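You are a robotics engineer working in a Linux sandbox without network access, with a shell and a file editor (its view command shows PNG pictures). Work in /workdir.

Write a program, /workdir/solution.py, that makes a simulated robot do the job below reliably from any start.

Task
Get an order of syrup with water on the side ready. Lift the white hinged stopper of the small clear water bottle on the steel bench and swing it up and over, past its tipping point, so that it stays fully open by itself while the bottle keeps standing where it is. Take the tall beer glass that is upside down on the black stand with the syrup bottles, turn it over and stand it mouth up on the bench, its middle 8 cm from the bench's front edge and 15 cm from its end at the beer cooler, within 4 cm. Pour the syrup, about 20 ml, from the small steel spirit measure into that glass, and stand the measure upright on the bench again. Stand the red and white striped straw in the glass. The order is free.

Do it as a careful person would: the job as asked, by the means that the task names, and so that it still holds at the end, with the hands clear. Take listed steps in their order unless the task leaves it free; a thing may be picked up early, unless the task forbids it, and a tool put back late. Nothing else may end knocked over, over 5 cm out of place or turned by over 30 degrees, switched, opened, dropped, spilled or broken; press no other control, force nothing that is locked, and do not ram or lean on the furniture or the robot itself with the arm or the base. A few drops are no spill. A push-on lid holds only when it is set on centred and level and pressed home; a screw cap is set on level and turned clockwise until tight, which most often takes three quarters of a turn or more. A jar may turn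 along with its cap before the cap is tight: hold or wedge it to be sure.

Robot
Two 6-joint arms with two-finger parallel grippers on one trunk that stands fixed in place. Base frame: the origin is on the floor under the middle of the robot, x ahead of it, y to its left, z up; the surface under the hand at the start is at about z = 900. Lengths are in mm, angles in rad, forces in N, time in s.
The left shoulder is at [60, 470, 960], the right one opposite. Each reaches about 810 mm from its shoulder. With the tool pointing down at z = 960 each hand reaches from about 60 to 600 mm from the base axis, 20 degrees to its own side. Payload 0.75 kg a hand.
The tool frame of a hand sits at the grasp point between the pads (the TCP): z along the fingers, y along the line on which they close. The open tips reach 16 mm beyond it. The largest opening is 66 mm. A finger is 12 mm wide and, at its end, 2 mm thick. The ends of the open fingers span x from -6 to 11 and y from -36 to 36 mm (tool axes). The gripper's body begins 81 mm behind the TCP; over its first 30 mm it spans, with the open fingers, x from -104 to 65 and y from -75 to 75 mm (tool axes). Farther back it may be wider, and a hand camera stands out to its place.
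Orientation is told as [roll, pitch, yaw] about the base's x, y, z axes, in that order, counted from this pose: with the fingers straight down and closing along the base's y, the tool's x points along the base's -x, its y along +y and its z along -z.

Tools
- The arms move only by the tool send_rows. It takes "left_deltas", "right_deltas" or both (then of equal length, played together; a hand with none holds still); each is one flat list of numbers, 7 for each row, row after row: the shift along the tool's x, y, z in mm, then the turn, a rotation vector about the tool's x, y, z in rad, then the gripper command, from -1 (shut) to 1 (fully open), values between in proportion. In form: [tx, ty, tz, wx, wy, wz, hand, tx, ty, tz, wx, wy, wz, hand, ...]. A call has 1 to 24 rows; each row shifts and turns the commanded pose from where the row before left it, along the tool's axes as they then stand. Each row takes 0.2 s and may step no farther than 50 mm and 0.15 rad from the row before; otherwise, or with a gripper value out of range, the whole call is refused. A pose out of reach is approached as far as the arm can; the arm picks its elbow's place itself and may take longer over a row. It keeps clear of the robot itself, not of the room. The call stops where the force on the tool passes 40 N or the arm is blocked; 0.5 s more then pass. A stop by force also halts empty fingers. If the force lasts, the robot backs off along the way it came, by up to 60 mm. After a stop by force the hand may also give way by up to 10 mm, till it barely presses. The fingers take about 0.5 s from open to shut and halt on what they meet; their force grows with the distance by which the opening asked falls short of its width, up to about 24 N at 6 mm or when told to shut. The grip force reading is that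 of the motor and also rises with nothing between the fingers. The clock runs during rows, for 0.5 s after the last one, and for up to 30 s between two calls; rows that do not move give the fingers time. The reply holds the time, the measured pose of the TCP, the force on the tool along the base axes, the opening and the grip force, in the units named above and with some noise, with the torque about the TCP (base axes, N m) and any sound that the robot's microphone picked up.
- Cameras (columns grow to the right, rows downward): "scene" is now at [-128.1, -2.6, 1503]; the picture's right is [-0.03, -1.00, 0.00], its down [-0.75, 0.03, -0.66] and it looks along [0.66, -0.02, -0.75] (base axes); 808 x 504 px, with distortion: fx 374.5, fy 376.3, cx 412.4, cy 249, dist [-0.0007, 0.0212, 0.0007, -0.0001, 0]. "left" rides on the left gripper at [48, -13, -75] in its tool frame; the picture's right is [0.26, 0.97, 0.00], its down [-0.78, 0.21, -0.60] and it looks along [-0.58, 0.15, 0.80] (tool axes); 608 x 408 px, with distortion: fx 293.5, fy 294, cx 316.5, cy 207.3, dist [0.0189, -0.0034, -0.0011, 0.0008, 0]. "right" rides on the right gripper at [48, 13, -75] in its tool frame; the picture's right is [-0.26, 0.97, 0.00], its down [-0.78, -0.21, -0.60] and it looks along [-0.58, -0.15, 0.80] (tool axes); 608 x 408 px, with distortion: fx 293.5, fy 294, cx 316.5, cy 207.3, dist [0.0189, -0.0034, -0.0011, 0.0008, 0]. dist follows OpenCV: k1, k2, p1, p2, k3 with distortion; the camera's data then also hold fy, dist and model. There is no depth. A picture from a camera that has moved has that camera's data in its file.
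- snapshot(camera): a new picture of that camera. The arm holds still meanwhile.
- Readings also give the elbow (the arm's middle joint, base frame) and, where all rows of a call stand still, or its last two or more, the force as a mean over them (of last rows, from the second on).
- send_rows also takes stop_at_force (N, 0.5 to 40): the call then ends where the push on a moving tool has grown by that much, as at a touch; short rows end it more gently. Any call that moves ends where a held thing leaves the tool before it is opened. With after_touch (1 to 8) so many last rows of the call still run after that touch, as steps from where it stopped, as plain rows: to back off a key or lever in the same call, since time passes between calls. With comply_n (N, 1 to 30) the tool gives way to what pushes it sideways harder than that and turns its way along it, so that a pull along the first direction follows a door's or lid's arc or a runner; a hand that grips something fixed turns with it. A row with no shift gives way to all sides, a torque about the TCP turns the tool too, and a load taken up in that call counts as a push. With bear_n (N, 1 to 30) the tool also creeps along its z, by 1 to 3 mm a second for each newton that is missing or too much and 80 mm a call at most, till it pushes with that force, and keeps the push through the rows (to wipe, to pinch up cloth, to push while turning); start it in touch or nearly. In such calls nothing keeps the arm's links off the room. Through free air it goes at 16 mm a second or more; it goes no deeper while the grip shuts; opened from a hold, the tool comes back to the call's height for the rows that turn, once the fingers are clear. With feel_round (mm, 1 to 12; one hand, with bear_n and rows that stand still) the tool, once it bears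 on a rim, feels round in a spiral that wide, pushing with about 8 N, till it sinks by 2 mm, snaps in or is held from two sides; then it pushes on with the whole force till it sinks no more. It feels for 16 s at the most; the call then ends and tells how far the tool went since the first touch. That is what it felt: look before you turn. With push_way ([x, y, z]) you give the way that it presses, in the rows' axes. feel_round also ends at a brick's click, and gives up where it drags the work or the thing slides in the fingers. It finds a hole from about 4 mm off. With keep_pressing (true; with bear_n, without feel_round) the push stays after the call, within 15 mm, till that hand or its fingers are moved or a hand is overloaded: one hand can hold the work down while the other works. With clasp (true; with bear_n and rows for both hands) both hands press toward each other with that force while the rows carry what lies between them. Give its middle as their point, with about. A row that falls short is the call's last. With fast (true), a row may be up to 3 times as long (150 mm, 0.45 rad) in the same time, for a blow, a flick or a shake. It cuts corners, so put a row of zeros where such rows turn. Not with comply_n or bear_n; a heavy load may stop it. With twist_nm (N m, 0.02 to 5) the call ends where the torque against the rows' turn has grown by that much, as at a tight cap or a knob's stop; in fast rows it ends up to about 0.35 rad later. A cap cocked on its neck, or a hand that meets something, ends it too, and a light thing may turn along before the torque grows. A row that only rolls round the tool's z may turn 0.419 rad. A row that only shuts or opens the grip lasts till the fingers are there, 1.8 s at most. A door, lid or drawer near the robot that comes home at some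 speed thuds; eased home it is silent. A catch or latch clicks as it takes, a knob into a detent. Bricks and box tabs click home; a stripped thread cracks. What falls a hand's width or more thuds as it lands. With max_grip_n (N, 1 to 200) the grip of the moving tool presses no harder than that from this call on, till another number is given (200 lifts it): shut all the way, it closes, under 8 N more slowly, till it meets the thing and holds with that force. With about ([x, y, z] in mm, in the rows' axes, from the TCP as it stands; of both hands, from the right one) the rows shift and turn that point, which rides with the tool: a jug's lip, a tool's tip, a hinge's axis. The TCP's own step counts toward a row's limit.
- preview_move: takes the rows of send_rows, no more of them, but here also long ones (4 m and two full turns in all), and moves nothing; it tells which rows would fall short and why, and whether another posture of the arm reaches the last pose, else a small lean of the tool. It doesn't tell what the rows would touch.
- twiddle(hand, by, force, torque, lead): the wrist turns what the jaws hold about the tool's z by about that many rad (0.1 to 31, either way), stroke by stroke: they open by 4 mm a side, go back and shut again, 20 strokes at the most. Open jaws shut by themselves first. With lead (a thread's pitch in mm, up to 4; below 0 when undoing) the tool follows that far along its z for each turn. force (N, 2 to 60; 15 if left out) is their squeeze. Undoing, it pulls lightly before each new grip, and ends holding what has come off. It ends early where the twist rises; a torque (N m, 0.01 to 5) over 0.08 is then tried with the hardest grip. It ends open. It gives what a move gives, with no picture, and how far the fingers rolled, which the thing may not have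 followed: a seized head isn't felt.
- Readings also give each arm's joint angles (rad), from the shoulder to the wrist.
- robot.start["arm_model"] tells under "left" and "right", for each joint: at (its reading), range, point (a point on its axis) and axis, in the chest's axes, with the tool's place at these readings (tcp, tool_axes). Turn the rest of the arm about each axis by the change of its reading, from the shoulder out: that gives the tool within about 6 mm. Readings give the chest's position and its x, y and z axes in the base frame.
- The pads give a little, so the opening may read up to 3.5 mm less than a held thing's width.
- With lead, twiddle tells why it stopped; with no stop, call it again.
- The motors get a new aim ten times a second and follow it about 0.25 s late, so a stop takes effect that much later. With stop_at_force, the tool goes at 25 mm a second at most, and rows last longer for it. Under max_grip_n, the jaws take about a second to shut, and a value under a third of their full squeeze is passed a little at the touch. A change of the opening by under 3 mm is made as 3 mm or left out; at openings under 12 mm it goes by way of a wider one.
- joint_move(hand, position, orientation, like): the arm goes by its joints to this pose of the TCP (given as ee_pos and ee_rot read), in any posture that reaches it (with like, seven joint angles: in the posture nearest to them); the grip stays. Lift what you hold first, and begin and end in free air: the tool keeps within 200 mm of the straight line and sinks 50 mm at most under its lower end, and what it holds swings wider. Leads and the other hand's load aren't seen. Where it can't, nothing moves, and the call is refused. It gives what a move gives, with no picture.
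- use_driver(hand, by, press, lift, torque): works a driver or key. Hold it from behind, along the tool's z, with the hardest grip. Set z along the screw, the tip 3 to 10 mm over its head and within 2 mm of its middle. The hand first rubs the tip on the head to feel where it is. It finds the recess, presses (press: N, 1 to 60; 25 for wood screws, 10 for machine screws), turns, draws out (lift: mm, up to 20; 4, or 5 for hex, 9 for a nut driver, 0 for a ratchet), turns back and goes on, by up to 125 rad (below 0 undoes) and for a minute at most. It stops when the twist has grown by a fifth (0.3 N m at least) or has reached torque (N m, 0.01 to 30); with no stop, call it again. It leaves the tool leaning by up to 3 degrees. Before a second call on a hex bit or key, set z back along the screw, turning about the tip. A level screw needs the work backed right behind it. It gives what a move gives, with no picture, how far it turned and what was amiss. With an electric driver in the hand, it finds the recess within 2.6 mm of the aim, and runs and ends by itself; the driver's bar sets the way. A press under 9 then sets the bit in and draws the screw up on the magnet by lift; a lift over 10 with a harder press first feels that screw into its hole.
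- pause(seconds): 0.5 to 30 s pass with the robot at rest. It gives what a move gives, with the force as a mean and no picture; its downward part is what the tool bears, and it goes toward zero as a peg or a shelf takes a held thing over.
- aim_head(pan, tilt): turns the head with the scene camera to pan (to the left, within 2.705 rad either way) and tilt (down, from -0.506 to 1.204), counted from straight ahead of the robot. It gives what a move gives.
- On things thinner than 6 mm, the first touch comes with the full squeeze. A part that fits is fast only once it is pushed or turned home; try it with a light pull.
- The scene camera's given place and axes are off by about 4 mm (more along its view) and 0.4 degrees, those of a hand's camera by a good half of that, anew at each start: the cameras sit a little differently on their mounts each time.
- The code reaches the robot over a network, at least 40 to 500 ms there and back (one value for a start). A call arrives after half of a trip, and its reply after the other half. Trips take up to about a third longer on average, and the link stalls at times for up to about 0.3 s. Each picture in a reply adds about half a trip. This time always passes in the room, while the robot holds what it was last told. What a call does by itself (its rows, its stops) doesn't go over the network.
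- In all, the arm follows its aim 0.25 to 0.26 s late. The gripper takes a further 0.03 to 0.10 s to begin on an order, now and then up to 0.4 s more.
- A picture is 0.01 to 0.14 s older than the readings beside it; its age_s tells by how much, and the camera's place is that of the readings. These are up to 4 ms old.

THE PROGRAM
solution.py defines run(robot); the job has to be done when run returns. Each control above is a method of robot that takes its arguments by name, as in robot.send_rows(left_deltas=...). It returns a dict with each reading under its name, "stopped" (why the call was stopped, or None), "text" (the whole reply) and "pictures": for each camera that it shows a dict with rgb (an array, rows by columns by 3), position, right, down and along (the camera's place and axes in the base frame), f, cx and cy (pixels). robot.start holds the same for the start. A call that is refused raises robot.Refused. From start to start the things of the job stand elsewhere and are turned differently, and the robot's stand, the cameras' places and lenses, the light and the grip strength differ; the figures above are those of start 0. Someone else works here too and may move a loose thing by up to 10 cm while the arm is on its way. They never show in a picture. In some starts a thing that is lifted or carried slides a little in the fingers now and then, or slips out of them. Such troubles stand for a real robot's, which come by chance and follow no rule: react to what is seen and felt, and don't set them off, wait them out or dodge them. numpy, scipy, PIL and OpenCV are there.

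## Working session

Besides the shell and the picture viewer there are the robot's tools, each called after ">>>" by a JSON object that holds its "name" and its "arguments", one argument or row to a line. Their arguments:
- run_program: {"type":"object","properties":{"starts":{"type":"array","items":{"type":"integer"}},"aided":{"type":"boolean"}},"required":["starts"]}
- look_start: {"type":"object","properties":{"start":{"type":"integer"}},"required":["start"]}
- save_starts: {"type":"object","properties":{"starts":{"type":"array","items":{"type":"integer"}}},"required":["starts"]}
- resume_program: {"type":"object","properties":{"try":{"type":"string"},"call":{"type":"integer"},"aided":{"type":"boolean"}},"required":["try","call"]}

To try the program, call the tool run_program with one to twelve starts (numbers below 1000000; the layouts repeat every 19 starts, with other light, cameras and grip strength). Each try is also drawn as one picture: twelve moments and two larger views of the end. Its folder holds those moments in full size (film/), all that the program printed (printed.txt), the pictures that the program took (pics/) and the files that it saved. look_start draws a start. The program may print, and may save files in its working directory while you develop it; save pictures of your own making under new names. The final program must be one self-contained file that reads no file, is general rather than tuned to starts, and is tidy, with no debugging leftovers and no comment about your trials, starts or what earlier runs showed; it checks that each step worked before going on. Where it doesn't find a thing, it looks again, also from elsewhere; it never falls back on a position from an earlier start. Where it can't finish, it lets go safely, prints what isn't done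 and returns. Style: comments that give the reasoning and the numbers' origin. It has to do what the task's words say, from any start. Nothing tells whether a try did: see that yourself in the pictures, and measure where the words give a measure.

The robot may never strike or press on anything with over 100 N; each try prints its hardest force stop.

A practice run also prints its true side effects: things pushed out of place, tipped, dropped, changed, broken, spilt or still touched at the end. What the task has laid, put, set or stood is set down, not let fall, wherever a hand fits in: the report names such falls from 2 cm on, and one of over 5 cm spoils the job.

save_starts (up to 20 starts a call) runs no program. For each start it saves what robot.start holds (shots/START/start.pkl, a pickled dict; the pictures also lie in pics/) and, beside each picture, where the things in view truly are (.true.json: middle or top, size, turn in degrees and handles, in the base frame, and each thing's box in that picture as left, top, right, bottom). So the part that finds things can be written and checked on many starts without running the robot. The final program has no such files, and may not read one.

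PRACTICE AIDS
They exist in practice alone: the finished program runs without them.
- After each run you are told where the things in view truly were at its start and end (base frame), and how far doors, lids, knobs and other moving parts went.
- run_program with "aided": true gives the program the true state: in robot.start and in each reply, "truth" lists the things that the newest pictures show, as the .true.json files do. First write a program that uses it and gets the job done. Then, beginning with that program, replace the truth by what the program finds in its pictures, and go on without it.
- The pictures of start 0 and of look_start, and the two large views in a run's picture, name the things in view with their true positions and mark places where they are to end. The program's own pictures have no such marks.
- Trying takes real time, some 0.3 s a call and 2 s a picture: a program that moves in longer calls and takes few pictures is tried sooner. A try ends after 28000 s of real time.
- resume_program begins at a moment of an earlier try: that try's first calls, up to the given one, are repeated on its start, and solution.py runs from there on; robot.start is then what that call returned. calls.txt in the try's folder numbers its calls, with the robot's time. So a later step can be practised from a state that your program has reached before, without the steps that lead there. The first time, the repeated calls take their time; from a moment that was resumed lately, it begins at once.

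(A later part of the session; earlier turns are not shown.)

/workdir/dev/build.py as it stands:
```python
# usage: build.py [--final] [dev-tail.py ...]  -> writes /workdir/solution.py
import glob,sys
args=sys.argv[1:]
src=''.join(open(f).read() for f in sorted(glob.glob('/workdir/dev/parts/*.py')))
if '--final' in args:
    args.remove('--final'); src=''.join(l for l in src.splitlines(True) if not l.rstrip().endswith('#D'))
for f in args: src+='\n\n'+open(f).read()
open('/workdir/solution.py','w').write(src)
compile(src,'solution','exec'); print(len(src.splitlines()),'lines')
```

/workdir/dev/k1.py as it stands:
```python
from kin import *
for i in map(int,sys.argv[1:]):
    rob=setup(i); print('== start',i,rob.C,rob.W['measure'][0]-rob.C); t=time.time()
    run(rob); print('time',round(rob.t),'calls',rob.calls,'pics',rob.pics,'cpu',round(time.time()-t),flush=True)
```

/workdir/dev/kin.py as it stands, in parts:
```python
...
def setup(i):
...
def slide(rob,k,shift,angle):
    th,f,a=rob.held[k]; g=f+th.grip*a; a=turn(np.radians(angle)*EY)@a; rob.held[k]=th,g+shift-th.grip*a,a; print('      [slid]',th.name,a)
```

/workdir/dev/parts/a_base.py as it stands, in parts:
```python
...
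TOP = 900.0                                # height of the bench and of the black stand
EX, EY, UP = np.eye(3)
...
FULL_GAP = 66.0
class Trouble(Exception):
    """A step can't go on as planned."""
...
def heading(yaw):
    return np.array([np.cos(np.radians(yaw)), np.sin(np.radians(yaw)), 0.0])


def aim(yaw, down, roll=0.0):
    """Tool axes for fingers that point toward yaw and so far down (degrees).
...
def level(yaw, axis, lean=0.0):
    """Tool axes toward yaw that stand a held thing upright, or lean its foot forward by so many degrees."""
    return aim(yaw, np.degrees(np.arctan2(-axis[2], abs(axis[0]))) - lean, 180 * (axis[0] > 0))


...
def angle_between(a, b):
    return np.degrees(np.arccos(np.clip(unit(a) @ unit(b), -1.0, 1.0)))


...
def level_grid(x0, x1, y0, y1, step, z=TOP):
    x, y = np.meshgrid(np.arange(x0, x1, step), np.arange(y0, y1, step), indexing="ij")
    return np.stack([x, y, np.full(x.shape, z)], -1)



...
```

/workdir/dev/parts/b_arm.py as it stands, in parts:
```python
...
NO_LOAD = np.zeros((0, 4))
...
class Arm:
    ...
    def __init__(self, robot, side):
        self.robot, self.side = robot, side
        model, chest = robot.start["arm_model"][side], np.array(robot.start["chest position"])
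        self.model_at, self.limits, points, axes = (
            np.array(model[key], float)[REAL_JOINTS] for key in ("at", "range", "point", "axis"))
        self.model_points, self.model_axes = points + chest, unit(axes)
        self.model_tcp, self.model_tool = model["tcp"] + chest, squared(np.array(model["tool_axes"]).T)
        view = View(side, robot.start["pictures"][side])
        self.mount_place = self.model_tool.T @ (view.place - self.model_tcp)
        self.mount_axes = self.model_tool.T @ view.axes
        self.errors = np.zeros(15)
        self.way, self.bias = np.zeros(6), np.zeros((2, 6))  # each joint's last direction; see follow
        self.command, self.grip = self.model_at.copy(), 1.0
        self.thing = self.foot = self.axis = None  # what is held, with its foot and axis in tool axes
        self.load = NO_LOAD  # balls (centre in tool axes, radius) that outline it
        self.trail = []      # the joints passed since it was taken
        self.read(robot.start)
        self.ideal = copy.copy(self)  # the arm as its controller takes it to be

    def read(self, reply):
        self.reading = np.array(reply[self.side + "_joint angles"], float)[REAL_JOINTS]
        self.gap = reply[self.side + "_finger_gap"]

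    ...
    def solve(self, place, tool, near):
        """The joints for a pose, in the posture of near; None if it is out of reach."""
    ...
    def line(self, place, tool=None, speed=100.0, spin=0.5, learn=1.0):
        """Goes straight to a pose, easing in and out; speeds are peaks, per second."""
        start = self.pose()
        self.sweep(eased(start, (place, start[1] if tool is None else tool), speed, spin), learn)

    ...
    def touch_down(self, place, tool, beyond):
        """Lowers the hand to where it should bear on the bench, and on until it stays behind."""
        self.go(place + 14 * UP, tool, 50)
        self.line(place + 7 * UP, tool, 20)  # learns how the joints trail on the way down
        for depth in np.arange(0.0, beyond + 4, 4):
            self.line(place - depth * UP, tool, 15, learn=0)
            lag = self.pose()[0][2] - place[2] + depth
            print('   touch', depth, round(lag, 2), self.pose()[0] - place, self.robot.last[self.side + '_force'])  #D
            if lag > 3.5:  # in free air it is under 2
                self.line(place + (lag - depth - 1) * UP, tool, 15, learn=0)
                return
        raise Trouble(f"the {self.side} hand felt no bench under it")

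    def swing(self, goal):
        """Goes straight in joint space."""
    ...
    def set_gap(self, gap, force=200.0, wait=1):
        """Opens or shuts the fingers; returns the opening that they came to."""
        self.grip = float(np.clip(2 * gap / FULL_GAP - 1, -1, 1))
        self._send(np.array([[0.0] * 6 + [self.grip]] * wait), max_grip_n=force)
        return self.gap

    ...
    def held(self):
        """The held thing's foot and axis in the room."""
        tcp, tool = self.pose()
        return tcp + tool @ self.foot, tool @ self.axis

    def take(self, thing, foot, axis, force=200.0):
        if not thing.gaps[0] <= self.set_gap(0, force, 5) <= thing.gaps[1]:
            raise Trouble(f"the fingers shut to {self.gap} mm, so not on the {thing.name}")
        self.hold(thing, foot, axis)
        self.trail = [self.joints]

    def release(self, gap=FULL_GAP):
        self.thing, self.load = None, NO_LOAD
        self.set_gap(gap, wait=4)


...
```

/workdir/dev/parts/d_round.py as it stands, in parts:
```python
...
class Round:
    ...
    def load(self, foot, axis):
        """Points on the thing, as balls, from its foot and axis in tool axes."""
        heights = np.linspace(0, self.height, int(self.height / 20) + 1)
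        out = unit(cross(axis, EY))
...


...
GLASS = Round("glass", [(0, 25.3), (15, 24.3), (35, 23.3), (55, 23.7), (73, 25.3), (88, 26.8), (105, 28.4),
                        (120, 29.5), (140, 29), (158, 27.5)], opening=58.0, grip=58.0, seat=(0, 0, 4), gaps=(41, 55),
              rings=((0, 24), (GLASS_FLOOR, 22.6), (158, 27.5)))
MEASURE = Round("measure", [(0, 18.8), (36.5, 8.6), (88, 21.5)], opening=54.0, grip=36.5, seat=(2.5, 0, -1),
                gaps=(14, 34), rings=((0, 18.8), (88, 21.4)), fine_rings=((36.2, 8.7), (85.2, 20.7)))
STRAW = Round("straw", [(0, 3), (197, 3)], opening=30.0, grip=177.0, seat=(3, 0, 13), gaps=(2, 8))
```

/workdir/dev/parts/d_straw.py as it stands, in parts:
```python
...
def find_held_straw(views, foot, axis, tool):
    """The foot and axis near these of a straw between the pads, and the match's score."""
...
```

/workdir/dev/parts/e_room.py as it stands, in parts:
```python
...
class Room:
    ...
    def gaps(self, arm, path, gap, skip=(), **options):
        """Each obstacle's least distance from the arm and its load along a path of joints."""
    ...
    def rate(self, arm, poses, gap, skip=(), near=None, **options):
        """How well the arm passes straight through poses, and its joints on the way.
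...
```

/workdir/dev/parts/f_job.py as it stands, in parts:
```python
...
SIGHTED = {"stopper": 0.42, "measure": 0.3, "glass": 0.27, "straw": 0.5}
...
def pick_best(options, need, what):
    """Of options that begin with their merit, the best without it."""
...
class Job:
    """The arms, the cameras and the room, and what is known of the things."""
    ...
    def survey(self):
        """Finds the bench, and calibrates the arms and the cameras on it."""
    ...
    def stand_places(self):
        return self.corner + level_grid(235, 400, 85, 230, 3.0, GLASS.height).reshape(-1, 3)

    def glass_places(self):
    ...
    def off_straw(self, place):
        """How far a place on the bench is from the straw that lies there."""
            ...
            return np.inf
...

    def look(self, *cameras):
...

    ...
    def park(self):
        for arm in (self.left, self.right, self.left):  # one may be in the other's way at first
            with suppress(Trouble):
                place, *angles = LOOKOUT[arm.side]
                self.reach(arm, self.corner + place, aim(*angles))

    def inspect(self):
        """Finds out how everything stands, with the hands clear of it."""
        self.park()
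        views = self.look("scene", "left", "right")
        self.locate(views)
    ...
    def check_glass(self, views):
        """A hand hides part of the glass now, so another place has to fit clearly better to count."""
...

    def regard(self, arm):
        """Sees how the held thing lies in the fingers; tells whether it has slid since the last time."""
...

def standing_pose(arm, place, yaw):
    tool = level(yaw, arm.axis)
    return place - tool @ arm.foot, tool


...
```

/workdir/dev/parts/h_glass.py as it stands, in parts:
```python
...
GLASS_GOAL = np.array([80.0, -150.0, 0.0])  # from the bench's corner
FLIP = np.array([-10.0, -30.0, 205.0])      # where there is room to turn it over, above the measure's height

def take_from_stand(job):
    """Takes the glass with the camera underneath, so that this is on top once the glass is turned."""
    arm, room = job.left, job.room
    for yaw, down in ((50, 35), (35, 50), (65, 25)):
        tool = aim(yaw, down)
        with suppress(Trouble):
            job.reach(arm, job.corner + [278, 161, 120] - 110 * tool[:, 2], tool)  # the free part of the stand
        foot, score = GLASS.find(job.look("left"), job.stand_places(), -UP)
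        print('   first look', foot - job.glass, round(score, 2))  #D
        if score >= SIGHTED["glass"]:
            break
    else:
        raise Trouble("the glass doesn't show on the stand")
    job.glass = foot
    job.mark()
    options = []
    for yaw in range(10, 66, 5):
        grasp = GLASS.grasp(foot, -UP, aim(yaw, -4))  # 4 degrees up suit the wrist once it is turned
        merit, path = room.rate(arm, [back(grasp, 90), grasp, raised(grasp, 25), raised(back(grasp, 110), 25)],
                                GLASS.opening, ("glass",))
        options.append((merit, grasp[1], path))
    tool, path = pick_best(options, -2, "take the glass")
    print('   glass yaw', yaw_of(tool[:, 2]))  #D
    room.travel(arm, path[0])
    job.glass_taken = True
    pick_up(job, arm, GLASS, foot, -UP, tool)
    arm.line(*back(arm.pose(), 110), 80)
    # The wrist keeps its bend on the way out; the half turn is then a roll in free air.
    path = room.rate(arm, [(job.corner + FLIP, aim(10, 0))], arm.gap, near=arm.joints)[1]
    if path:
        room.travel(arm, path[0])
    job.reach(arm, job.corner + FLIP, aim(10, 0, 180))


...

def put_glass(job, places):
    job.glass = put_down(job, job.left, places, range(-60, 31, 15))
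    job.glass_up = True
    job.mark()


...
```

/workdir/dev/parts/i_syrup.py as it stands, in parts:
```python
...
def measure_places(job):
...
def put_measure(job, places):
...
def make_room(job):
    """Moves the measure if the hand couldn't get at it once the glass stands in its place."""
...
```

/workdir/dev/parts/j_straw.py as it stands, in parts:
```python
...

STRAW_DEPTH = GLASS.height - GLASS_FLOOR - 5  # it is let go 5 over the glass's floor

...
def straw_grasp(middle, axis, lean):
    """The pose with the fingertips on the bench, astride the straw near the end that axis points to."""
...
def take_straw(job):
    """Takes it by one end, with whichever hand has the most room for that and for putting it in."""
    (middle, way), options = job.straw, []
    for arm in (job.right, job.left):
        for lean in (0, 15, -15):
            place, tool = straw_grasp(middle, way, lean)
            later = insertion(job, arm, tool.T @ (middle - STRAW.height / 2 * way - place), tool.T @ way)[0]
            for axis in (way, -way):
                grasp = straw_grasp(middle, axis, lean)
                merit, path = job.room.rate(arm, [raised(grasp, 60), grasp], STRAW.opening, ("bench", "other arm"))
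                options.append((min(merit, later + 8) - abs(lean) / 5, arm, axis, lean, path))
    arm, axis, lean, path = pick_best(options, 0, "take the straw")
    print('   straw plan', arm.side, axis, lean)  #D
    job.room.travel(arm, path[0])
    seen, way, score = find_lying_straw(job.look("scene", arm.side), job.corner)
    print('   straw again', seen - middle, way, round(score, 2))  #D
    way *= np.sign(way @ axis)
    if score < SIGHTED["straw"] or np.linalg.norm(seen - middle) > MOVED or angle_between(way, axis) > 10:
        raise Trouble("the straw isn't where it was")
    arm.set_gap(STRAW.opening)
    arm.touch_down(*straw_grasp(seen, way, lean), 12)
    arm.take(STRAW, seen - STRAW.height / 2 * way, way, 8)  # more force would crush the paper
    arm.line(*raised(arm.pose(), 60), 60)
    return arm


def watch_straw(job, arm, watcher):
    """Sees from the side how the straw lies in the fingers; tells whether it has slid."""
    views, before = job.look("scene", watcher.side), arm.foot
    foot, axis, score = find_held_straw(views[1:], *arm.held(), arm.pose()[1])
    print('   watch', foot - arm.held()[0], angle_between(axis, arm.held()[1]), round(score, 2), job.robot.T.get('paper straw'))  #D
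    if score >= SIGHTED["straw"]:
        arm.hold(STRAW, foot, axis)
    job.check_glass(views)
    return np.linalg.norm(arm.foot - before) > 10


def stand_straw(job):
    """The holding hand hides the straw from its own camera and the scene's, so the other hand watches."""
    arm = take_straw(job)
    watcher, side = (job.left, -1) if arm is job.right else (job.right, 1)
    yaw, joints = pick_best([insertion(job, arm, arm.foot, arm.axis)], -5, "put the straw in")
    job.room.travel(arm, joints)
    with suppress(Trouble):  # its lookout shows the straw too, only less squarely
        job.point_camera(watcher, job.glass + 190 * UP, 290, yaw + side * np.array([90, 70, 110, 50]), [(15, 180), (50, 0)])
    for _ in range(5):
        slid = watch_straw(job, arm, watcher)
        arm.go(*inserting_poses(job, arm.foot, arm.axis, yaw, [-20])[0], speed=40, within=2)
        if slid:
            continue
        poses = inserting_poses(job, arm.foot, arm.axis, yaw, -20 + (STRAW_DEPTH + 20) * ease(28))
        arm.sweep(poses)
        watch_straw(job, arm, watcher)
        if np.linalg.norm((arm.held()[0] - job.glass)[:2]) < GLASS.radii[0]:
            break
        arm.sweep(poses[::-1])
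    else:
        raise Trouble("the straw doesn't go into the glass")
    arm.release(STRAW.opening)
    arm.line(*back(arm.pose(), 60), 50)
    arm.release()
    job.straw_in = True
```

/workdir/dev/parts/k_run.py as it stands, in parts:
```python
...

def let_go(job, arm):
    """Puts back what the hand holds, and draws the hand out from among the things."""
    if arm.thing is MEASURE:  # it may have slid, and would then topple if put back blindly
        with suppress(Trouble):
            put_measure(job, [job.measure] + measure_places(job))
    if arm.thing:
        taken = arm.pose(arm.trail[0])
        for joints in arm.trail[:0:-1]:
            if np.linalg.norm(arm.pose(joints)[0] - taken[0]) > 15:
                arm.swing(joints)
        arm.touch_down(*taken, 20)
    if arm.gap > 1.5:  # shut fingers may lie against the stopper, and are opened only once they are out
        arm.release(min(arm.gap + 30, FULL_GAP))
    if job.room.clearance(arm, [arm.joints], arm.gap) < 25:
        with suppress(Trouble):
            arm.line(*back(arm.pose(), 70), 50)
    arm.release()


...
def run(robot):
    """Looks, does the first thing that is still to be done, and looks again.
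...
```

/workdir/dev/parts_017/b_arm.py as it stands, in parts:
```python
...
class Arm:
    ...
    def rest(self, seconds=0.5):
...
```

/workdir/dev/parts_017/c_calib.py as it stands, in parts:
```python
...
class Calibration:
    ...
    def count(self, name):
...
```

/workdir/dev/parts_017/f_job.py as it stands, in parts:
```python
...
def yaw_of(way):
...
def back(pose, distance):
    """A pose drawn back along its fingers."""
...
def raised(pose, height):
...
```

```bash
cd /workdir/dev; python3 - <<'EOF'
def sub(p,a,b,n=1):
    s=open(p).read(); assert s.count(a)==n,(p,a,s.count(a)); open(p,'w').write(s.replace(a,b))
sub('parts/b_arm.py','''        """Lowers the hand to where it should bear on the bench, and on until it stays behind."""''',
 '''        """Lowers the hand to where it should bear on the bench, and on; tells whether it met something."""''')
sub('parts/b_arm.py','''                self.line(place + (lag - depth - 1) * UP, tool, 15, learn=0)
                return
        raise Trouble(f"the {self.side} hand felt no bench under it")
''','''                self.line(place + (lag - depth - 1) * UP, tool, 15, learn=0)
                return True
        return False
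''')
s=open('parts/f_job.py').read()
i=s.index('def standing_pose')
s=s[:i]+'''def standing_ways(job, arm, place, yaw, drop):
    """Ways to hold the thing upright so high over this place, as (merit, poses to pass, the last pose)."""
    room, now, tool = job.room, arm.pose(), level(yaw, arm.axis)
    pose = place + drop * UP - tool @ arm.foot, tool
    for height in (30, 180):  # between the other things, or over the glass
        over = raised(pose, height)
        way = [raised(now, max(0.0, over[0][2] - now[0][2])), over, raised(pose, 30)]
        merit, path = room.rate(arm, [now, *way, pose], arm.gap, ("bench",), arm.joints)
        if merit > 0 and room.gaps(arm, path[-1:], FULL_GAP, load=NO_LOAD)["bench"] > 4:
            leaving = room.rate(arm, [pose, back(pose, 90)], FULL_GAP, ("bench",), path[-1], load=NO_LOAD)[0]
            yield min(merit, leaving) - height / 90 - angle_between(now[1][:, 1], tool[:, 1]) / 30, way, pose


def plan_standing(job, arm, places, yaws):
    """The way to stand the held thing at one of the places, the earlier the better.

    If it has slid so far that the hand would meet the bench before it does, it has to drop the rest.
    """
    options = [(-np.inf,)]
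    for drop in (0, 9, 18, 27):
        for rank, place in enumerate(places):
            options += [(merit - rank / 2, way, pose, drop)
                        for yaw in yaws for merit, way, pose in standing_ways(job, arm, place, yaw, drop)]
            best = max(option[0] for option in options)
            if best >= 14:
                break
        if best >= -2:
            break
    return pick_best(options, -2, f"stand the {arm.thing.name} on the bench")


def put_down(job, arm, places, yaws):
    """Stands the held thing on the bench and draws the hand back; returns where it stands."""
    job.regard(arm)
    for _ in range(5):
        way, last, drop = plan_standing(job, arm, places, yaws)
        print('   stand at', last[0] + last[1] @ arm.foot - job.corner, yaw_of(last[1][:, 2]))  #D
        for pose in way:
            if np.linalg.norm(pose[0] - arm.pose()[0]) > 8:
                arm.line(*pose, 80)
        if job.regard(arm):
            continue
        felt = arm.touch_down(*last, 20)
        job.regard(arm)
        foot, axis = arm.held()
        print('   down', felt, foot - job.corner, angle_between(axis, UP))  #D
        # It would topple from 20 degrees on; the foot's height shows no better than to 10.
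        if felt and angle_between(axis, UP) < 8 and foot[2] < TOP + drop + 10:
            arm.release()
            arm.line(*back(arm.pose(), 90), 60)
            return np.r_[foot[:2], TOP]
        arm.line(*raised(arm.pose(), 30), 40)
    raise Trouble(f"the {arm.thing.name} keeps sliding in the fingers")
'''
open('parts/f_job.py','w').write(s)
sub('parts/d_round.py','opening=58.0, grip=58.0','opening=60.0, grip=64.0')
sub('parts/h_glass.py','''        merit, path = room.rate(arm, [back(grasp, 90), grasp, raised(grasp, 25), raised(back(grasp, 110), 25)],''',
'''        merit, path = room.rate(arm, [back(grasp, 90), grasp, raised(grasp, 25), raised(back(grasp, 110), 65)],''')
sub('parts/h_glass.py','''    arm.line(*back(arm.pose(), 110), 80)
''','''    arm.line(*raised(back(arm.pose(), 110), 40), 100)
''')
sub('parts/h_glass.py','''def put_glass(job, places):
    job.glass = put_down(job, job.left, places, range(-60, 31, 15))
''','''def put_glass(job, places):
    """If it has slid in the fingers, it may first have to stand at the edge, which the hand can overhang."""
    at_edge = [place for place in job.corner + GLASS_AT_EDGE if job.off_straw(place) > 32]
    job.glass = put_down(job, job.left, places + at_edge, range(-60, 46, 15))
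''')
sub('parts/h_glass.py','''FLIP = np.array(''','''GLASS_AT_EDGE = [(x, y, 0) for x in (50, 35) for y in (-150, -90, -210)]
FLIP = np.array(''')
sub('parts/h_glass.py','''        if score >= SIGHTED["glass"]:
''','''        if score >= 0.46:  # from here the glass scores over 0.5, and reflections in the cooler up to 0.4
''')
sub('parts/j_straw.py','''    arm.touch_down(*straw_grasp(seen, way, lean), 12)
    arm.take(STRAW, seen - STRAW.height / 2 * way, way, 8)  # more force would crush the paper
''','''    arm.touch_down(*straw_grasp(seen, way, lean), 8)  # under an end that overhangs there is nothing to feel
    for _ in range(5):  # the light grip can't drag the tips over the bench, so the hand eases off till they shut
        if arm.set_gap(0, STRAW_FORCE, 5) <= STRAW.gaps[1]:
            break
        arm.line(*raised(arm.pose(), 0.7), 10, learn=0)
    arm.take(STRAW, seen - STRAW.height / 2 * way, way, STRAW_FORCE)
''')
sub('parts/j_straw.py','''STRAW_DEPTH = GLASS''','''STRAW_FORCE = 8.0  # more would crush the paper
STRAW_DEPTH = GLASS''')
sub('parts/j_straw.py','''    views, before = job.look("scene", watcher.side), arm.foot
    foot, axis, score = find_held_straw(views[1:], *arm.held(), arm.pose()[1])
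''','''    before = arm.foot
    foot, axis, score = find_held_straw(views, *arm.held(), arm.pose()[1])
''')
sub('parts/j_straw.py','def watch_straw(job, arm, watcher):','def watch_straw(arm, views):')
sub('parts/j_straw.py',", job.robot.T.get('paper straw'))  #D",", arm.robot.T.get('paper straw', {}).get('centre'))  #D")
sub('parts/j_straw.py','''    job.check_glass(views)
    return''','''    return''')
sub('parts/j_straw.py','''        slid = watch_straw(job, arm, watcher)
''','''        views = job.look(watcher.side, "scene")
        slid = watch_straw(arm, views[:1])
        job.check_glass(views)
''')
sub('parts/j_straw.py','''        watch_straw(job, arm, watcher)
''','''        watch_straw(arm, job.look(watcher.side))
''')
EOF
grep -n "first look" ../runs/019*/printed.txt | cut -c1-120; grep -n "standing_pose" parts/*
```

```text
../runs/019_start0/printed.txt:63:   first look [-1.9 -3.8  0. ] 0.58
../runs/019_start0/printed.txt:109:   first look [-6.3  0.1  0. ] 0.58
../runs/019_start0/printed.txt:168:   first look [124.5  33.3   0. ] 0.39
../runs/019_start0/printed.txt:205:   first look [2.6 2.7 0. ] 0.39
../runs/019_start0/printed.txt:242:   first look [ 0.4 -0.4  0. ] 0.39
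../runs/019_start100/printed.txt:62:   first look [-1.1 -3.3  0. ] 0.56
../runs/019_start101/printed.txt:50:   first look [-1.5 -4.8  0. ] 0.54
../runs/019_start102/printed.txt:49:   first look [0.  0.7 0. ] 0.57
../runs/019_start103/printed.txt:64:   first look [-3.4 -5.6  0. ] 0.53
../runs/019_start104/printed.txt:65:   first look [-1.4 -3.3  0. ] 0.52
../runs/019_start105/printed.txt:50:   first look [ 0.  -0.8  0. ] 0.56
../runs/019_start106/printed.txt:50:   first look [0.4 0.  0. ] 0.58
```

```bash
cd /workdir/dev; python3 - <<'EOF'
def sub(p,a,b,n=1):
    s=open(p).read(); assert s.count(a)==n,(p,a,s.count(a)); open(p,'w').write(s.replace(a,b))
sub('parts/f_job.py','''        return self.corner + level_grid(235, 400, 85, 230, 3.0, GLASS.height).reshape(-1, 3)
''','''        """The free part of the black stand, at the height of the upturned glass's foot."""
        return self.corner + level_grid(235, 340, 85, 190, 3.0, GLASS.height).reshape(-1, 3)
''')
sub('parts/h_glass.py','''        if score >= 0.46:  # from here the glass scores over 0.5, and reflections in the cooler up to 0.4
''','''        if score >= 0.38:  # from so near, it scores about 0.55
''')
sub('parts/f_job.py','''    for _ in range(5):
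        way, last, drop''','''    for tries_left in range(4, -1, -1):
        way, last, drop''')
sub('parts/f_job.py','''        if job.regard(arm):
            continue
        felt''','''        if job.regard(arm) and tries_left:
            continue
        felt''')
sub('parts/f_job.py','''        if felt and angle_between(axis, UP) < 8 and foot[2] < TOP + drop + 10:
            arm.release()
            arm.line(*back(arm.pose(), 90), 60)
            return np.r_[foot[:2], TOP]
        arm.line(*raised(arm.pose(), 30), 40)
    raise Trouble(f"the {arm.thing.name} keeps sliding in the fingers")
''','''        if felt and angle_between(axis, UP) < 8 and foot[2] < TOP + drop + 10 or not tries_left:
            break
        arm.line(*raised(arm.pose(), 30), 40)
    arm.release()
    arm.line(*back(arm.pose(), 90), 60)
    return np.r_[foot[:2], TOP]
''')
sub('parts/k_run.py','''    if arm.thing is MEASURE:  # it may have slid, and would then topple if put back blindly
        with suppress(Trouble):
            put_measure(job, [job.measure] + measure_places(job))
    if arm.thing:
        taken = arm.pose(arm.trail[0])
        for joints in arm.trail[:0:-1]:
            if np.linalg.norm(arm.pose(joints)[0] - taken[0]) > 15:
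                arm.swing(joints)
        arm.touch_down(*taken, 20)
''','''    with suppress(Trouble):
        if arm.thing is MEASURE:
            put_measure(job, [job.measure] + measure_places(job))
        elif arm.thing is GLASS and arm.held()[1][2] > 0.5:
            put_glass(job, [])
    if arm.thing:
        put_back(job, arm)
''')
sub('parts/k_run.py','''def let_go(job, arm):
    """Puts back what''','''def put_back(job, arm):
    """Takes the held thing back the way it came, higher by as much as it has slid down."""
    if arm.thing is not STRAW:
        job.regard(arm)
    tcp, tool = arm.pose(arm.trail[0])
    higher = max(0.0, (arm.origin - tcp - tool @ arm.foot)[2])
    for joints in arm.trail[:0:-1]:
        if np.linalg.norm(arm.pose(joints)[0] - tcp) > 15:
            over = arm.solve(*raised(arm.pose(joints), higher), joints)
            arm.swing(joints if over is None else over)
    arm.touch_down(tcp + higher * UP, tool, 20)


def let_go(job, arm):
    """Puts down what''')
sub('parts/b_arm.py','''        self.trail = []      # the joints passed since it was taken
''','''        self.origin, self.trail = None, []  # where its foot was taken from, and the joints passed since
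''')
sub('parts/b_arm.py','''        self.trail = [self.joints]
''','''        self.origin, self.trail = foot, [self.joints]
''')
EOF
cat > k5.py <<'EOF'
# glass slides while carried
from kin import *
for i,shift,ang in [(0,22,-13),(0,56,5),(3,56,-15),(11,30,15),(1,0,-25)]:
    rob=setup(i); print('== start',i,shift,ang); done=[]
    def hook(s,k,p,t):
        if k in s.held and s.held[k][0] is GLASS and not done and p[2]>1055: done.append(1); slide(s,k,shift*s.held[k][2],ang)
    rob.hook=hook; run(rob); print('time',round(rob.t),flush=True)
EOF
python3 k5.py | grep -e == -e released -e 'stand at' -e Break -e "Not done" -e ready -e Giving -e time -e Error -e Traceback -e "stand the"
```

```text
== start 0 22 -13
   plan stand the measure on the bench merit 12.0
   stand at [185. -85.   0.] -19.999999999999996
      [released measure at [184.99 -85.01   0.  ] tilt 0]
   plan stand the glass on the bench merit -18.5
Breaking off stand_glass: there is no clear way to stand the glass on the bench.
   plan stand the glass on the bench merit -15.9
      [released glass at [268.76 149.98 160.14] tilt 167]
   plan stand the glass on the bench merit 25.1
   stand at [  80. -150.    0.] 15.000000000000002
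      [released glass at [  79.98 -149.93    0.01] tilt 0]
   plan stand the measure on the bench merit 22.4
   stand at [184.99 -85.01   0.  ] -90.00034170782024
      [released measure at [185.   -84.99   0.  ] tilt 0]
      [released straw at [  86.99 -144.3    17.06] tilt 4]
The order is ready.
time 544
== start 0 56 5
   plan stand the measure on the bench merit 12.0
   stand at [185. -85.   0.] -19.999999999999996
      [released measure at [184.99 -85.01   0.  ] tilt 0]
   plan stand the glass on the bench merit 2.4
   stand at [  95. -150.   18.] 14.999999999999998
      [released glass at [  94.97 -149.93   11.57] tilt 0]
   plan stand the measure on the bench merit 22.4
   stand at [184.99 -85.01   0.  ] -90.00025237887613
      [released measure at [184.98 -85.01   0.  ] tilt 0]
      [released straw at [ 102.15 -144.49   17.02] tilt 4]
The order is ready.
time 429
== start 3 56 -15
   plan stand the glass on the bench merit -inf
Breaking off stand_glass: there is no clear way to stand the glass on the bench.
   plan stand the glass on the bench merit -inf
      [released glass at [269.71 146.67 159.73] tilt 165]
   plan stand the glass on the bench merit 28.7
   stand at [  80. -150.    0.] 14.999999999999996
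      [released glass at [  79.99 -149.97    0.  ] tilt 0]
   plan stand the measure on the bench merit 21.7
   stand at [185. -85.   0.] -59.99999999999999
      [released measure at [185.03 -84.93   0.  ] tilt 0]
      [released straw at [  85.88 -143.23   17.01] tilt 4]
The order is ready.
time 499
== start 11 30 15
   plan stand the glass on the bench merit 29.5
   stand at [  80. -150.    0.] 14.999999999999998
      [released glass at [  79.99 -149.98    0.  ] tilt 0]
   plan stand the measure on the bench merit 22.5
   stand at [ 197. -115.    0.] -70.00012812475434
      [released measure at [ 196.99 -114.99    0.  ] tilt 0]
      [released straw at [  87.47 -145.     17.05] tilt 4]
The order is ready.
time 371
== start 1 0 -25
   plan stand the glass on the bench merit -45.3
Breaking off stand_glass: there is no clear way to stand the glass on the bench.
   plan stand the glass on the bench merit -36.8
      [released glass at [262.46 138.88 154.82] tilt 155]
   plan stand the glass on the bench merit 25.0
   stand at [  80. -150.    0.] 14.999999999999998
      [released glass at [  79.99 -149.97    0.  ] tilt 0]
   plan stand the measure on the bench merit 22.2
   stand at [201. -95.   0.] -80.00045246323921
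      [released measure at [201.   -94.98   0.  ] tilt 0]
      [released straw at [  86.83 -144.11   17.07] tilt 4]
The order is ready.
time 503
```

```bash
cd /workdir/dev; python3 - <<'EOF'
def sub(p,a,b,n=1):
    s=open(p).read(); assert s.count(a)==n,(p,a,s.count(a)); open(p,'w').write(s.replace(a,b))
sub('parts/f_job.py','''def standing_ways(job, arm, place, yaw, drop):
    """Ways to hold the thing upright so high over this place, as (merit, poses to pass, the last pose)."""
    room, now, tool = job.room, arm.pose(), level(yaw, arm.axis)
''','''def withdrawn(pose):
    """Where the open fingers are clear of what they held; never downward, where the robot's platform is."""
    place, tool = back(pose, 70)
    return np.r_[place[:2], max(place[2], pose[0][2] + 10)], tool


def standing_ways(job, arm, place, yaw, drop, lean):
    """Ways to hold the thing so high over this place, as (merit, poses to pass, the last pose)."""
    room, now, tool = job.room, arm.pose(), level(yaw, arm.axis, lean)
''')
sub('parts/f_job.py','[pose, back(pose, 90)], FULL_GAP','[pose, withdrawn(pose)], FULL_GAP')
sub('parts/f_job.py','''    arm.line(*back(arm.pose(), 90), 60)
    return''','''    arm.line(*withdrawn(arm.pose()), 60)
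    return''')
sub('parts/f_job.py','''    If it has slid so far that the hand would meet the bench before it does, it has to drop the rest.
''','''    If it has slid so far that the hand would meet the bench first, it has to lean a little, which
    raises the wrist, or even to drop the last bit.
''')
sub('parts/f_job.py','''    for drop in (0, 9, 18, 27):
''','''    for drop, lean in ((0, 0), (2, -7), (10, -7), (18, -7), (30, -7)):
''')
sub('parts/f_job.py','standing_ways(job, arm, place, yaw, drop)]','standing_ways(job, arm, place, yaw, drop, lean)]')
sub('parts/f_job.py','angle_between(axis, UP) < 8 and','angle_between(axis, UP) < 10 and')
EOF
cat > k3.py <<'EOF'
# feasibility of standing a slid glass
from kin import *
import io,contextlib
for i in map(int,sys.argv[1:]):
    rob=setup(i); job=Job(rob)
    with contextlib.redirect_stdout(io.StringIO()):
        job.survey(); job.inspect(); make_room(job); take_from_stand(job)
    arm=job.left; room=job.room; print('C',job.corner)
    places=[job.corner + GLASS_GOAL + reach * heading(yaw) for reach in (0, 28) for yaw in (range(0, 360, 90) if reach else [0])]+list(job.corner+GLASS_AT_EDGE)
    for g in (64,42,25,8):
      out=[]
      for pitch in (-22,-15,-8,4,22):
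        ax=aim(0,pitch,180).T@UP; arm.foot=np.array([0,0,4.])-g*ax; arm.axis=ax; arm.load=GLASS.load(arm.foot,ax)
        t=time.time()
        try:
            with contextlib.redirect_stdout(io.StringIO()): way,last,drop=plan_standing(job,arm,places,range(-60,46,15))
            out.append('%s y%.0f l%.0f %.0fs'%(np.round(last[0]+last[1]@arm.foot-job.corner),yaw_of(last[1][:,2]),angle_between(last[1]@ax,UP),time.time()-t))
        except Trouble: out.append('none %.0fs'%(time.time()-t))
      print(g,' | '.join(out),flush=True)
EOF
(python3 k3.py 0 > /tmp/a.txt & python3 k3.py 3 > /tmp/b.txt; wait; cat /tmp/a.txt /tmp/b.txt)
```

```text
C [260. 240. 900.]
64 [  52. -150.   18.] y0 l7 15s | [  52. -150.    2.] y15 l7 8s | [  80. -150.    2.] y0 l7 4s | [  80. -150.    0.] y15 l0 0s | [  80. -150.    0.] y15 l0 0s
42 none 18s | [  52. -150.   30.] y0 l7 18s | [  80. -150.    2.] y0 l7 7s | [  80. -150.    0.] y15 l0 4s | [  80. -150.    0.] y15 l0 0s
25 none 18s | none 18s | [  80. -150.   30.] y0 l7 19s | [  80. -150.    2.] y15 l7 8s | [  80. -150.    0.] y15 l0 0s
8 none 17s | none 17s | none 18s | [  80. -150.   18.] y15 l7 15s | [  80. -150.   10.] y15 l7 8s
C [310. 340. 900.]
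64 [  35. -150.    0.] y15 l0 4s | [  52. -150.    0.] y15 l0 4s | [  35. -150.    0.] y45 l0 3s | [  80. -150.    0.] y15 l0 0s | [  80. -150.    0.] y15 l0 0s
42 [  52. -150.   10.] y0 l7 11s | [  50. -150.    0.] y0 l0 4s | [  80. -150.    2.] y0 l7 4s | [  50. -150.    0.] y45 l0 2s | [  80. -150.    0.] y15 l0 0s
25 [  52. -150.   30.] y0 l7 17s | [  50. -150.   30.] y30 l7 16s | [  80. -150.   18.] y0 l7 14s | [  80. -150.    2.] y15 l7 4s | [  80. -150.    0.] y15 l0 0s
8 none 18s | none 18s | [  80. -150.   30.] y0 l7 18s | [  80. -150.   18.] y15 l7 11s | [  80. -150.   10.] y15 l7 7s
```

```bash
cd /workdir/dev; (python3 k1.py 0 1 2 3 4 5 6 7 8 9 > /tmp/a.txt 2>&1 & python3 k1.py 10 11 12 13 14 15 16 17 18 > /tmp/b.txt 2>&1; wait; cat /tmp/a.txt /tmp/b.txt | grep -e == -e Break -e "Not done" -e ready -e Giving -e ^time -e Error -e Traceback -e "take the glass" | paste - - - - | cut -c1-220); python3 build.py logger.py
```

```text
== start 0 [260. 240. 900.] [ 241. -217.    0.]	   plan take the glass merit 5.1	The order is ready.	time 423 calls 199 pics 56 cpu 13
== start 1 [260. 290. 900.] [201. -95.   0.]	   plan take the glass merit 6.2	The order is ready.	time 386 calls 176 pics 51 cpu 8
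== start 2 [260. 340. 900.] [ 181. -109.    0.]	   plan take the glass merit 6.2	The order is ready.	time 392 calls 178 pics 51 cpu 8
== start 3 [310. 340. 900.] [225. -79.   0.]	   plan take the glass merit 6.5	The order is ready.	time 382 calls 172 pics 51 cpu 8
== start 4 [260. 290. 900.] [ 175. -147.    0.]	   plan take the glass merit 6.5	The order is ready.	time 383 calls 175 pics 51 cpu 8
== start 5 [260. 290. 900.] [  78. -226.    0.]	   plan take the glass merit 5.1	The order is ready.	time 420 calls 196 pics 56 cpu 11
== start 6 [260. 290. 900.] [ 226. -146.    0.]	   plan take the glass merit 6.5	The order is ready.	time 384 calls 175 pics 51 cpu 7
== start 7 [260. 340. 900.] [ 103. -240.    0.]	   plan take the glass merit 6.5	The order is ready.	time 389 calls 174 pics 51 cpu 8
== start 8 [310. 290. 900.] [ 192. -217.    0.]	   plan take the glass merit 5.1	The order is ready.	time 409 calls 193 pics 56 cpu 10
== start 9 [310. 290. 900.] [ 153. -225.    0.]	   plan take the glass merit 5.1	The order is ready.	time 410 calls 194 pics 56 cpu 11
== start 10 [260. 290. 900.] [176. -96.   0.]	   plan take the glass merit 5.1	The order is ready.	time 391 calls 178 pics 51 cpu 8
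== start 11 [360. 290. 900.] [ 197. -115.    0.]	   plan take the glass merit 6.5	The order is ready.	time 376 calls 170 pics 51 cpu 7
== start 12 [310. 290. 900.] [156. -99.   0.]	   plan take the glass merit 5.1	The order is ready.	time 383 calls 176 pics 51 cpu 8
== start 13 [360. 290. 900.] [208. -91.   0.]	   plan take the glass merit 6.2	The order is ready.	time 369 calls 169 pics 51 cpu 7
== start 14 [260. 240. 900.] [ 206. -106.    0.]	   plan take the glass merit 6.5	The order is ready.	time 382 calls 174 pics 51 cpu 7
== start 15 [260. 290. 900.] [ 200. -218.    0.]	   plan take the glass merit 5.1	The order is ready.	time 423 calls 200 pics 56 cpu 10
== start 16 [260. 290. 900.] [ 227. -179.    0.]	   plan take the glass merit 5.1	The order is ready.	time 417 calls 199 pics 56 cpu 11
== start 17 [260. 290. 900.] [ 169. -217.    0.]	   plan take the glass merit 5.1	The order is ready.	time 422 calls 197 pics 56 cpu 11
== start 18 [360. 290. 900.] [ 232. -136.    0.]	   plan take the glass merit 5.1	The order is ready.	time 411 calls 194 pics 56 cpu 11
1909 lines
```

>>> {"name": "run_program", "arguments": {
  "starts": [0,100,107,108,109,110,111,112,113,114],
  "aided": true
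}}

```text
start 0: the program ran to its end; ended at 540 s after 214 calls; force stops 0; side effects: none; picture: runs/020_start0/film.png
truly, at the start (base frame, mm): swing stopper middle [448.0, -70.0, 1143.0], turned to 0.0 degrees (shut 0.0, open 125.0); tall beer glass middle [538.0, 401.0, 979.0], turned 75.0 degrees; steel work bench top [620.0, -510.0, 900.0], turned -90.0 degrees; spirit measure middle [501.0, 23.0, 944.0], turned -48.0 degrees; paper straw middle [313.0, -32.0, 903.0], turned -31.0 degrees; black steel stand middle [733.0, 570.0, 450.0], turned -90.0 degrees; water flow lever middle [435.0, 513.0, 1274.0], turned to 80.0 degrees (shut 0.0, open 90.0); faceted tumbler middle [396.0, 551.0, 1021.0], turned -80.0 degrees; paper towel middle [419.0, 588.0, 971.0], its own corners [[346.0, 725.0, 973.0], [346.0, 469.0, 947.0], [492.0, 462.0, 950.0], [492.0, 725.0, 974.0]], 96% lying open; drip tray grid middle [419.0, 601.0, 970.0], turned -90.0 degrees; syrup bottle cap middle [616.0, 381.0, 1206.0], turned -48.0 degrees; bar spoon middle [535.0, -410.0, 904.0], turned -90.0 degrees; peach syrup bottle middle [616.0, 381.0, 1058.0], turned -48.0 degrees; braided beer hose middle [402.0, 462.0, 768.0]; tongs middle [625.0, -486.0, 915.0], turned -90.0 degrees; bucket bail middle [356.0, 595.0, 771.0], turned to -0.0 degrees (shut 0.0, open 170.0)
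truly, at the end (base frame, mm): swing stopper middle [423.0, -70.0, 1088.0], turned to 125.0 degrees (shut 0.0, open 125.0); tall beer glass middle [340.0, 86.0, 979.0], turned -10.0 degrees; spirit measure middle [445.0, 155.0, 944.0], turned -37.0 degrees; paper straw middle [331.0, 93.0, 1010.0], turned -40.0 degrees; black steel stand middle [733.0, 570.0, 450.0], turned -90.0 degrees; small water bottle middle [450.0, -70.0, 1023.0], turned -91.0 degrees; syrup bottle cap middle [616.0, 381.0, 1206.0], turned -48.0 degrees; card reader cancel key middle [555.0, 156.0, 925.0], slid to -0.0 (shut 0.0, open 2.0); card reader zero key middle [557.0, 140.0, 925.0], slid to -0.0 (shut 0.0, open 2.0); card reader seven key middle [571.0, 158.0, 928.0], slid to -0.0 (shut 0.0, open 2.0); card reader enter key middle [559.0, 123.0, 925.0], slid to -0.0 (shut 0.0, open 2.0); card reader eight key middle [573.0, 142.0, 928.0], slid to -0.0 (shut 0.0, open 2.0); chilled water tap handle middle [403.0, 548.0, 1339.0], turned to 0.0 degrees (shut 0.0, open 48.0); card reader four key middle [587.0, 161.0, 931.0], slid to -0.0 (shut 0.0, open 2.0); peach syrup bottle middle [616.0, 381.0, 1058.0], turned -48.0 degrees; faceted tumbler middle [396.0, 551.0, 1021.0], turned -80.0 degrees
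truly, parts that move: swing stopper turns from 0 (shut) to 125 (open) degrees: 0 at the start, 0 to 125 on the way, 125 at the end; water flow lever turns from 0 (shut) to 90 (open) degrees: 80 at the start, 80 to 80 on the way, 80 at the end; bucket bail turns from 0 (shut) to 170 (open) degrees: -0 at the start, -0 to -0 on the way, -0 at the end; chilled water tap handle turns from 0 (shut) to 48 (open) degrees: 0 at the start, 0 to 0 on the way, 0 at the end; beer tap handle turns from 0 (shut) to 48 (open) degrees: 0 at the start, 0 to 0 on the way, 0 at the end; card reader cancel key slides from 0 (shut) to 2 (open) mm: -0 at the start, -0 to -0 on the way, -0 at the end; top drawer slides from 0 (shut) to 475 (open) mm: 0 at the start, 0 to 0 on the way, 0 at the end; card reader zero key slides from 0 (shut) to 2 (open) mm: -0 at the start, -0 to -0 on the way, -0 at the end
yrup 337.6
   plan take the measure merit 30.0
      travel left 2 30.0 need 26
      spot measure [([-1.0, 2.0, 1.0], 0.5), ([69.0, -11.0, -3.0], 0.21), ([71.0, -14.0, -3.0], 0.22), ([71.0, -14.0, -3.0], 0.22)]
      spot measure [([-1.0, 1.0, 1.0], 0.52), ([14.0, 47.0, -6.0], 0.25), ([-103.0, -83.0, 2.0], 0.2), ([14.0, 45.0, -5.0], 0.25)]
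   took measure 21.8 [-1.11  1.84 -0.18]
      in hand measure [-1.27  0.15 -0.48 -2.46] 0.3 0.04
   plan pour merit 13.8
   pour -90 -45
   check glass [-1.1 -1.1  0. ] 0.4 0.4
      in hand measure [-0.27  0.14  1.11  3.19] 0.25 0.23
      in hand measure [ 0.06  0.14  0.57 -0.9 ] 0.29 0.25
      in hand measure [ 0.15  0.14 -0.6   0.6 ] 0.26 0.21
   plan stand the measure on the bench merit 21.5
   stand at [185.1 -84.1   0. ] -89.54719088207543
      in hand measure [-0.02  0.13  0.13  0.24] 0.29 0.28
   touch 0.0 1.94 [ 0.91 -0.05  1.94] [3.0, 0.1, 5.5]
   touch 4.0 6.33 [ 1.75 -1.16  2.33] [2.6, -0.9, 9.4]
      in hand measure [-0.06  0.05  1.28  1.35] 0.26 0.24
   down True [186.1  -82.95   0.86] 1.8423229385656588
      travel left 3 30.0 need 26
   see stopper 0.7
   see measure 0.58
   see glass 0.48
   see straw 0.9
   state 126.0 [ 449.4  -70.5 1109. ] [-1.   -0.07  0.  ] [447.1 153.4 900. ] [342.1  84.  900. ] True (array([314.02, -32.61, 903.  ]), array([-0.85,  0.52,  0.  ])) False True set()
   shade 1.03 standing straw 0.06
saved at call 175
STEP stand_straw 448.8
   plan take the straw merit 15.9
   straw plan left [-0.85  0.52  0.  ] 15
      travel left 3 30.0 need 15
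   straw again [ 0.   -0.95  0.  ] [-0.85  0.52  0.  ] 0.76
   touch 0.0 0.64 [-0.44 -0.33  0.64] [0.4, -3.6, 8.0]
   touch 4.0 4.17 [-0.17 -0.26  0.17] [0.6, -8.8, 15.7]
   plan put the straw in merit 24.1
      travel left 2 30.0 need 13
   plan look at [ 342.   84. 1090.] merit 29.1
      travel right 1 30.0 need 30
   watch [ 19.98 -16.26   6.79] 9.249892470059514 0.88 [321.0, 99.0, 1188.0]
   check glass [0. 0. 0.] 0.42 0.42
   watch [-0.39  0.31  2.22] 0.37705038059665025 0.92 [314.0, 107.0, 1174.0]
   check glass [-0.3  0.   0. ] 0.41 0.41
   watch [-0.96  0.78 -0.01] 0.03809039541447393 0.77 [341.0, 85.0, 1014.0]
      travel left 3 30.0 need 15
      travel right 1 30.0 need 30
   see stopper 0.7
   see measure 0.57
   see glass 0.47
   state 126.0 [ 449.4  -70.5 1109. ] [-1.   -0.07  0.  ] [447.5 153.4 900. ] [342.5  84.8 900. ] True None True True set()
   shade 1.09 standing straw 0.88
saved at call 214
The order is ready.

start 100: the program ran to its end; ended at 473 s after 202 calls; force stops 0; side effects: none; picture: runs/020_start100/film.png
truly, at the start (base frame, mm): swing stopper middle [448.0, -20.0, 1143.0], turned to 0.0 degrees (shut 0.0, open 125.0); tall beer glass middle [538.0, 451.0, 979.0], turned 75.0 degrees; steel work bench top [620.0, -460.0, 900.0], turned -90.0 degrees; spirit measure middle [338.0, 64.0, 944.0], turned 94.0 degrees; paper straw middle [322.0, -163.0, 903.0], turned -11.0 degrees; black steel stand middle [733.0, 620.0, 450.0], turned -90.0 degrees; water flow lever middle [435.0, 563.0, 1274.0], turned to 80.0 degrees (shut 0.0, open 90.0); faceted tumbler middle [396.0, 601.0, 1021.0], turned -80.0 degrees; chilled water tap handle middle [403.0, 598.0, 1339.0], turned to 0.0 degrees (shut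 0.0, open 48.0); paper towel middle [419.0, 638.0, 971.0], its own corners [[346.0, 775.0, 973.0], [346.0, 519.0, 947.0], [492.0, 512.0, 950.0], [492.0, 775.0, 974.0]], 96% lying open; drip tray grid middle [419.0, 651.0, 970.0], turned -90.0 degrees; syrup bottle cap middle [616.0, 431.0, 1206.0], turned -48.0 degrees; peach syrup bottle middle [616.0, 431.0, 1058.0], turned -48.0 degrees; bar spoon middle [535.0, -360.0, 904.0], turned -90.0 degrees; syrup bottle cap middle [701.0, 432.0, 1206.0], turned -28.0 degrees; braided beer hose middle [402.0, 512.0, 768.0]
truly, at the end (base frame, mm): swing stopper middle [423.0, -21.0, 1088.0], turned to 125.0 degrees (shut 0.0, open 125.0); tall beer glass middle [339.0, 139.0, 979.0], turned -10.0 degrees; spirit measure middle [447.0, 204.0, 944.0], turned 129.0 degrees; paper straw middle [330.0, 133.0, 1010.0], turned 37.0 degrees; black steel stand middle [733.0, 620.0, 450.0], turned -90.0 degrees; small water bottle middle [450.0, -22.0, 1023.0], turned -92.0 degrees; syrup bottle cap middle [616.0, 431.0, 1206.0], turned -48.0 degrees; card reader cancel key middle [555.0, 206.0, 925.0], slid to -0.0 (shut 0.0, open 2.0); card reader zero key middle [557.0, 190.0, 925.0], slid to -0.0 (shut 0.0, open 2.0); card reader seven key middle [571.0, 208.0, 928.0], slid to -0.0 (shut 0.0, open 2.0); card reader enter key middle [559.0, 173.0, 925.0], slid to -0.0 (shut 0.0, open 2.0); card reader eight key middle [573.0, 192.0, 928.0], slid to -0.0 (shut 0.0, open 2.0); chilled water tap handle middle [403.0, 598.0, 1339.0], turned to 0.0 degrees (shut 0.0, open 48.0); card reader four key middle [587.0, 211.0, 931.0], slid to -0.0 (shut 0.0, open 2.0); peach syrup bottle middle [616.0, 431.0, 1058.0], turned -48.0 degrees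; card reader nine key middle [576.0, 176.0, 928.0], slid to -0.0 (shut 0.0, open 2.0)
truly, parts that move: swing stopper turns from 0 (shut) to 125 (open) degrees: 0 at the start, 0 to 125 on the way, 125 at the end; water flow lever turns from 0 (shut) to 90 (open) degrees: 80 at the start, 80 to 80 on the way, 80 at the end; chilled water tap handle turns from 0 (shut) to 48 (open) degrees: 0 at the start, 0 to 0 on the way, 0 at the end; card reader cancel key slides from 0 (shut) to 2 (open) mm: -0 at the start, -0 to -0 on the way, -0 at the end; card reader zero key slides from 0 (shut) to 2 (open) mm: -0 at the start, -0 to -0 on the way, -0 at the end; card reader enter key slides from 0 (shut) to 2 (open) mm: -0 at the start, -0 to -0 on the way, -0 at the end; card reader seven key slides from 0 (shut) to 2 (open) mm: -0 at the start, -0 to -0 on the way, -0 at the end; top drawer slides from 0 (shut) to 475 (open) mm: 0 at the start, 0 to 0 on the way, 0 at the end
 shade 0.00 standing straw 0.06
saved at call 121
STEP pour_syrup 296.4
   plan take the measure merit 30.0
      travel left 3 30.0 need 29
      spot measure [([-0.0, 1.0, 0.0], 0.51), ([76.0, -24.0, -0.0], 0.27), ([-0.0, 0.0, 0.0], 0.51), ([75.0, -21.0, 1.0], 0.25)]
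      spot measure [([-0.0, 1.0, 0.0], 0.54), ([-20.0, 22.0, -3.0], 0.21), ([-20.0, 22.0, -3.0], 0.21), ([-20.0, 22.0, -3.0], 0.21)]
   took measure 22.3 [0.05 1.19 0.83]
      in hand measure [-1.31 -0.17  1.26  0.63] 0.35 0.11
   plan pour merit 14.3
   pour -90 -45
   check glass [-1.1 -0.4  0. ] 0.36 0.36
      in hand measure [-0.03 -0.23 -0.    0.4 ] 0.32 0.31
      in hand measure [ 0.03 -0.23  0.27 -0.85] 0.33 0.29
      in hand measure [ 0.07 -0.15 -0.04  1.32] 0.32 0.29
   plan stand the measure on the bench merit 22.1
   stand at [185.1 -85.2   0. ] -89.99544643780823
      in hand measure [ 0.03 -0.05  0.09 -0.03] 0.37 0.36
   touch 0.0 1.7 [-0.09 -1.26  1.7 ] [2.2, -0.4, 4.3]
   touch 4.0 4.6 [ 1.01 -1.66  0.6 ] [2.0, 0.7, 7.7]
      in hand measure [ 0.33 -0.15  0.31  0.54] 0.36 0.26
   down True [185.44 -84.81  -0.01] 0.3842932874651431
      travel left 3 30.0 need 26
   see stopper 0.71
   see measure 0.53
   see glass 0.47
   see straw 0.71
   state 126.0 [ 451.  -18. 1109.] [-1.   -0.07  0.  ] [448.7 205.5 900. ] [342.2 139.9 900. ] True (array([ 325.69, -162.26,  903.  ]), array([-0.98,  0.19,  0.  ])) False True set()
   shade 1.01 standing straw 0.06
saved at call 163
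STEP stand_straw 390.0
   plan take the straw merit 27.0
   straw plan right [-0.98  0.19  0.  ] 15
      travel right 1 30.0 need 30
   straw again [ 1.04 -0.19  0.  ] [-0.98  0.19  0.  ] 0.78
   touch 0.0 -0.03 [-0.31 -0.18 -0.03] [0.9, 2.4, 7.3]
   touch 4.0 -0.5 [-0.7  -0.13 -4.5 ] [0.8, 2.9, 6.6]
   touch 8.0 -0.42 [-1.   -0.08 -8.42] [1.4, 3.5, 6.2]
   plan put the straw in merit 21.5
      travel right 2 30.0 need 28
   plan look at [ 342.  140. 1090.] merit 29.4
      travel left 1 30.0 need 30
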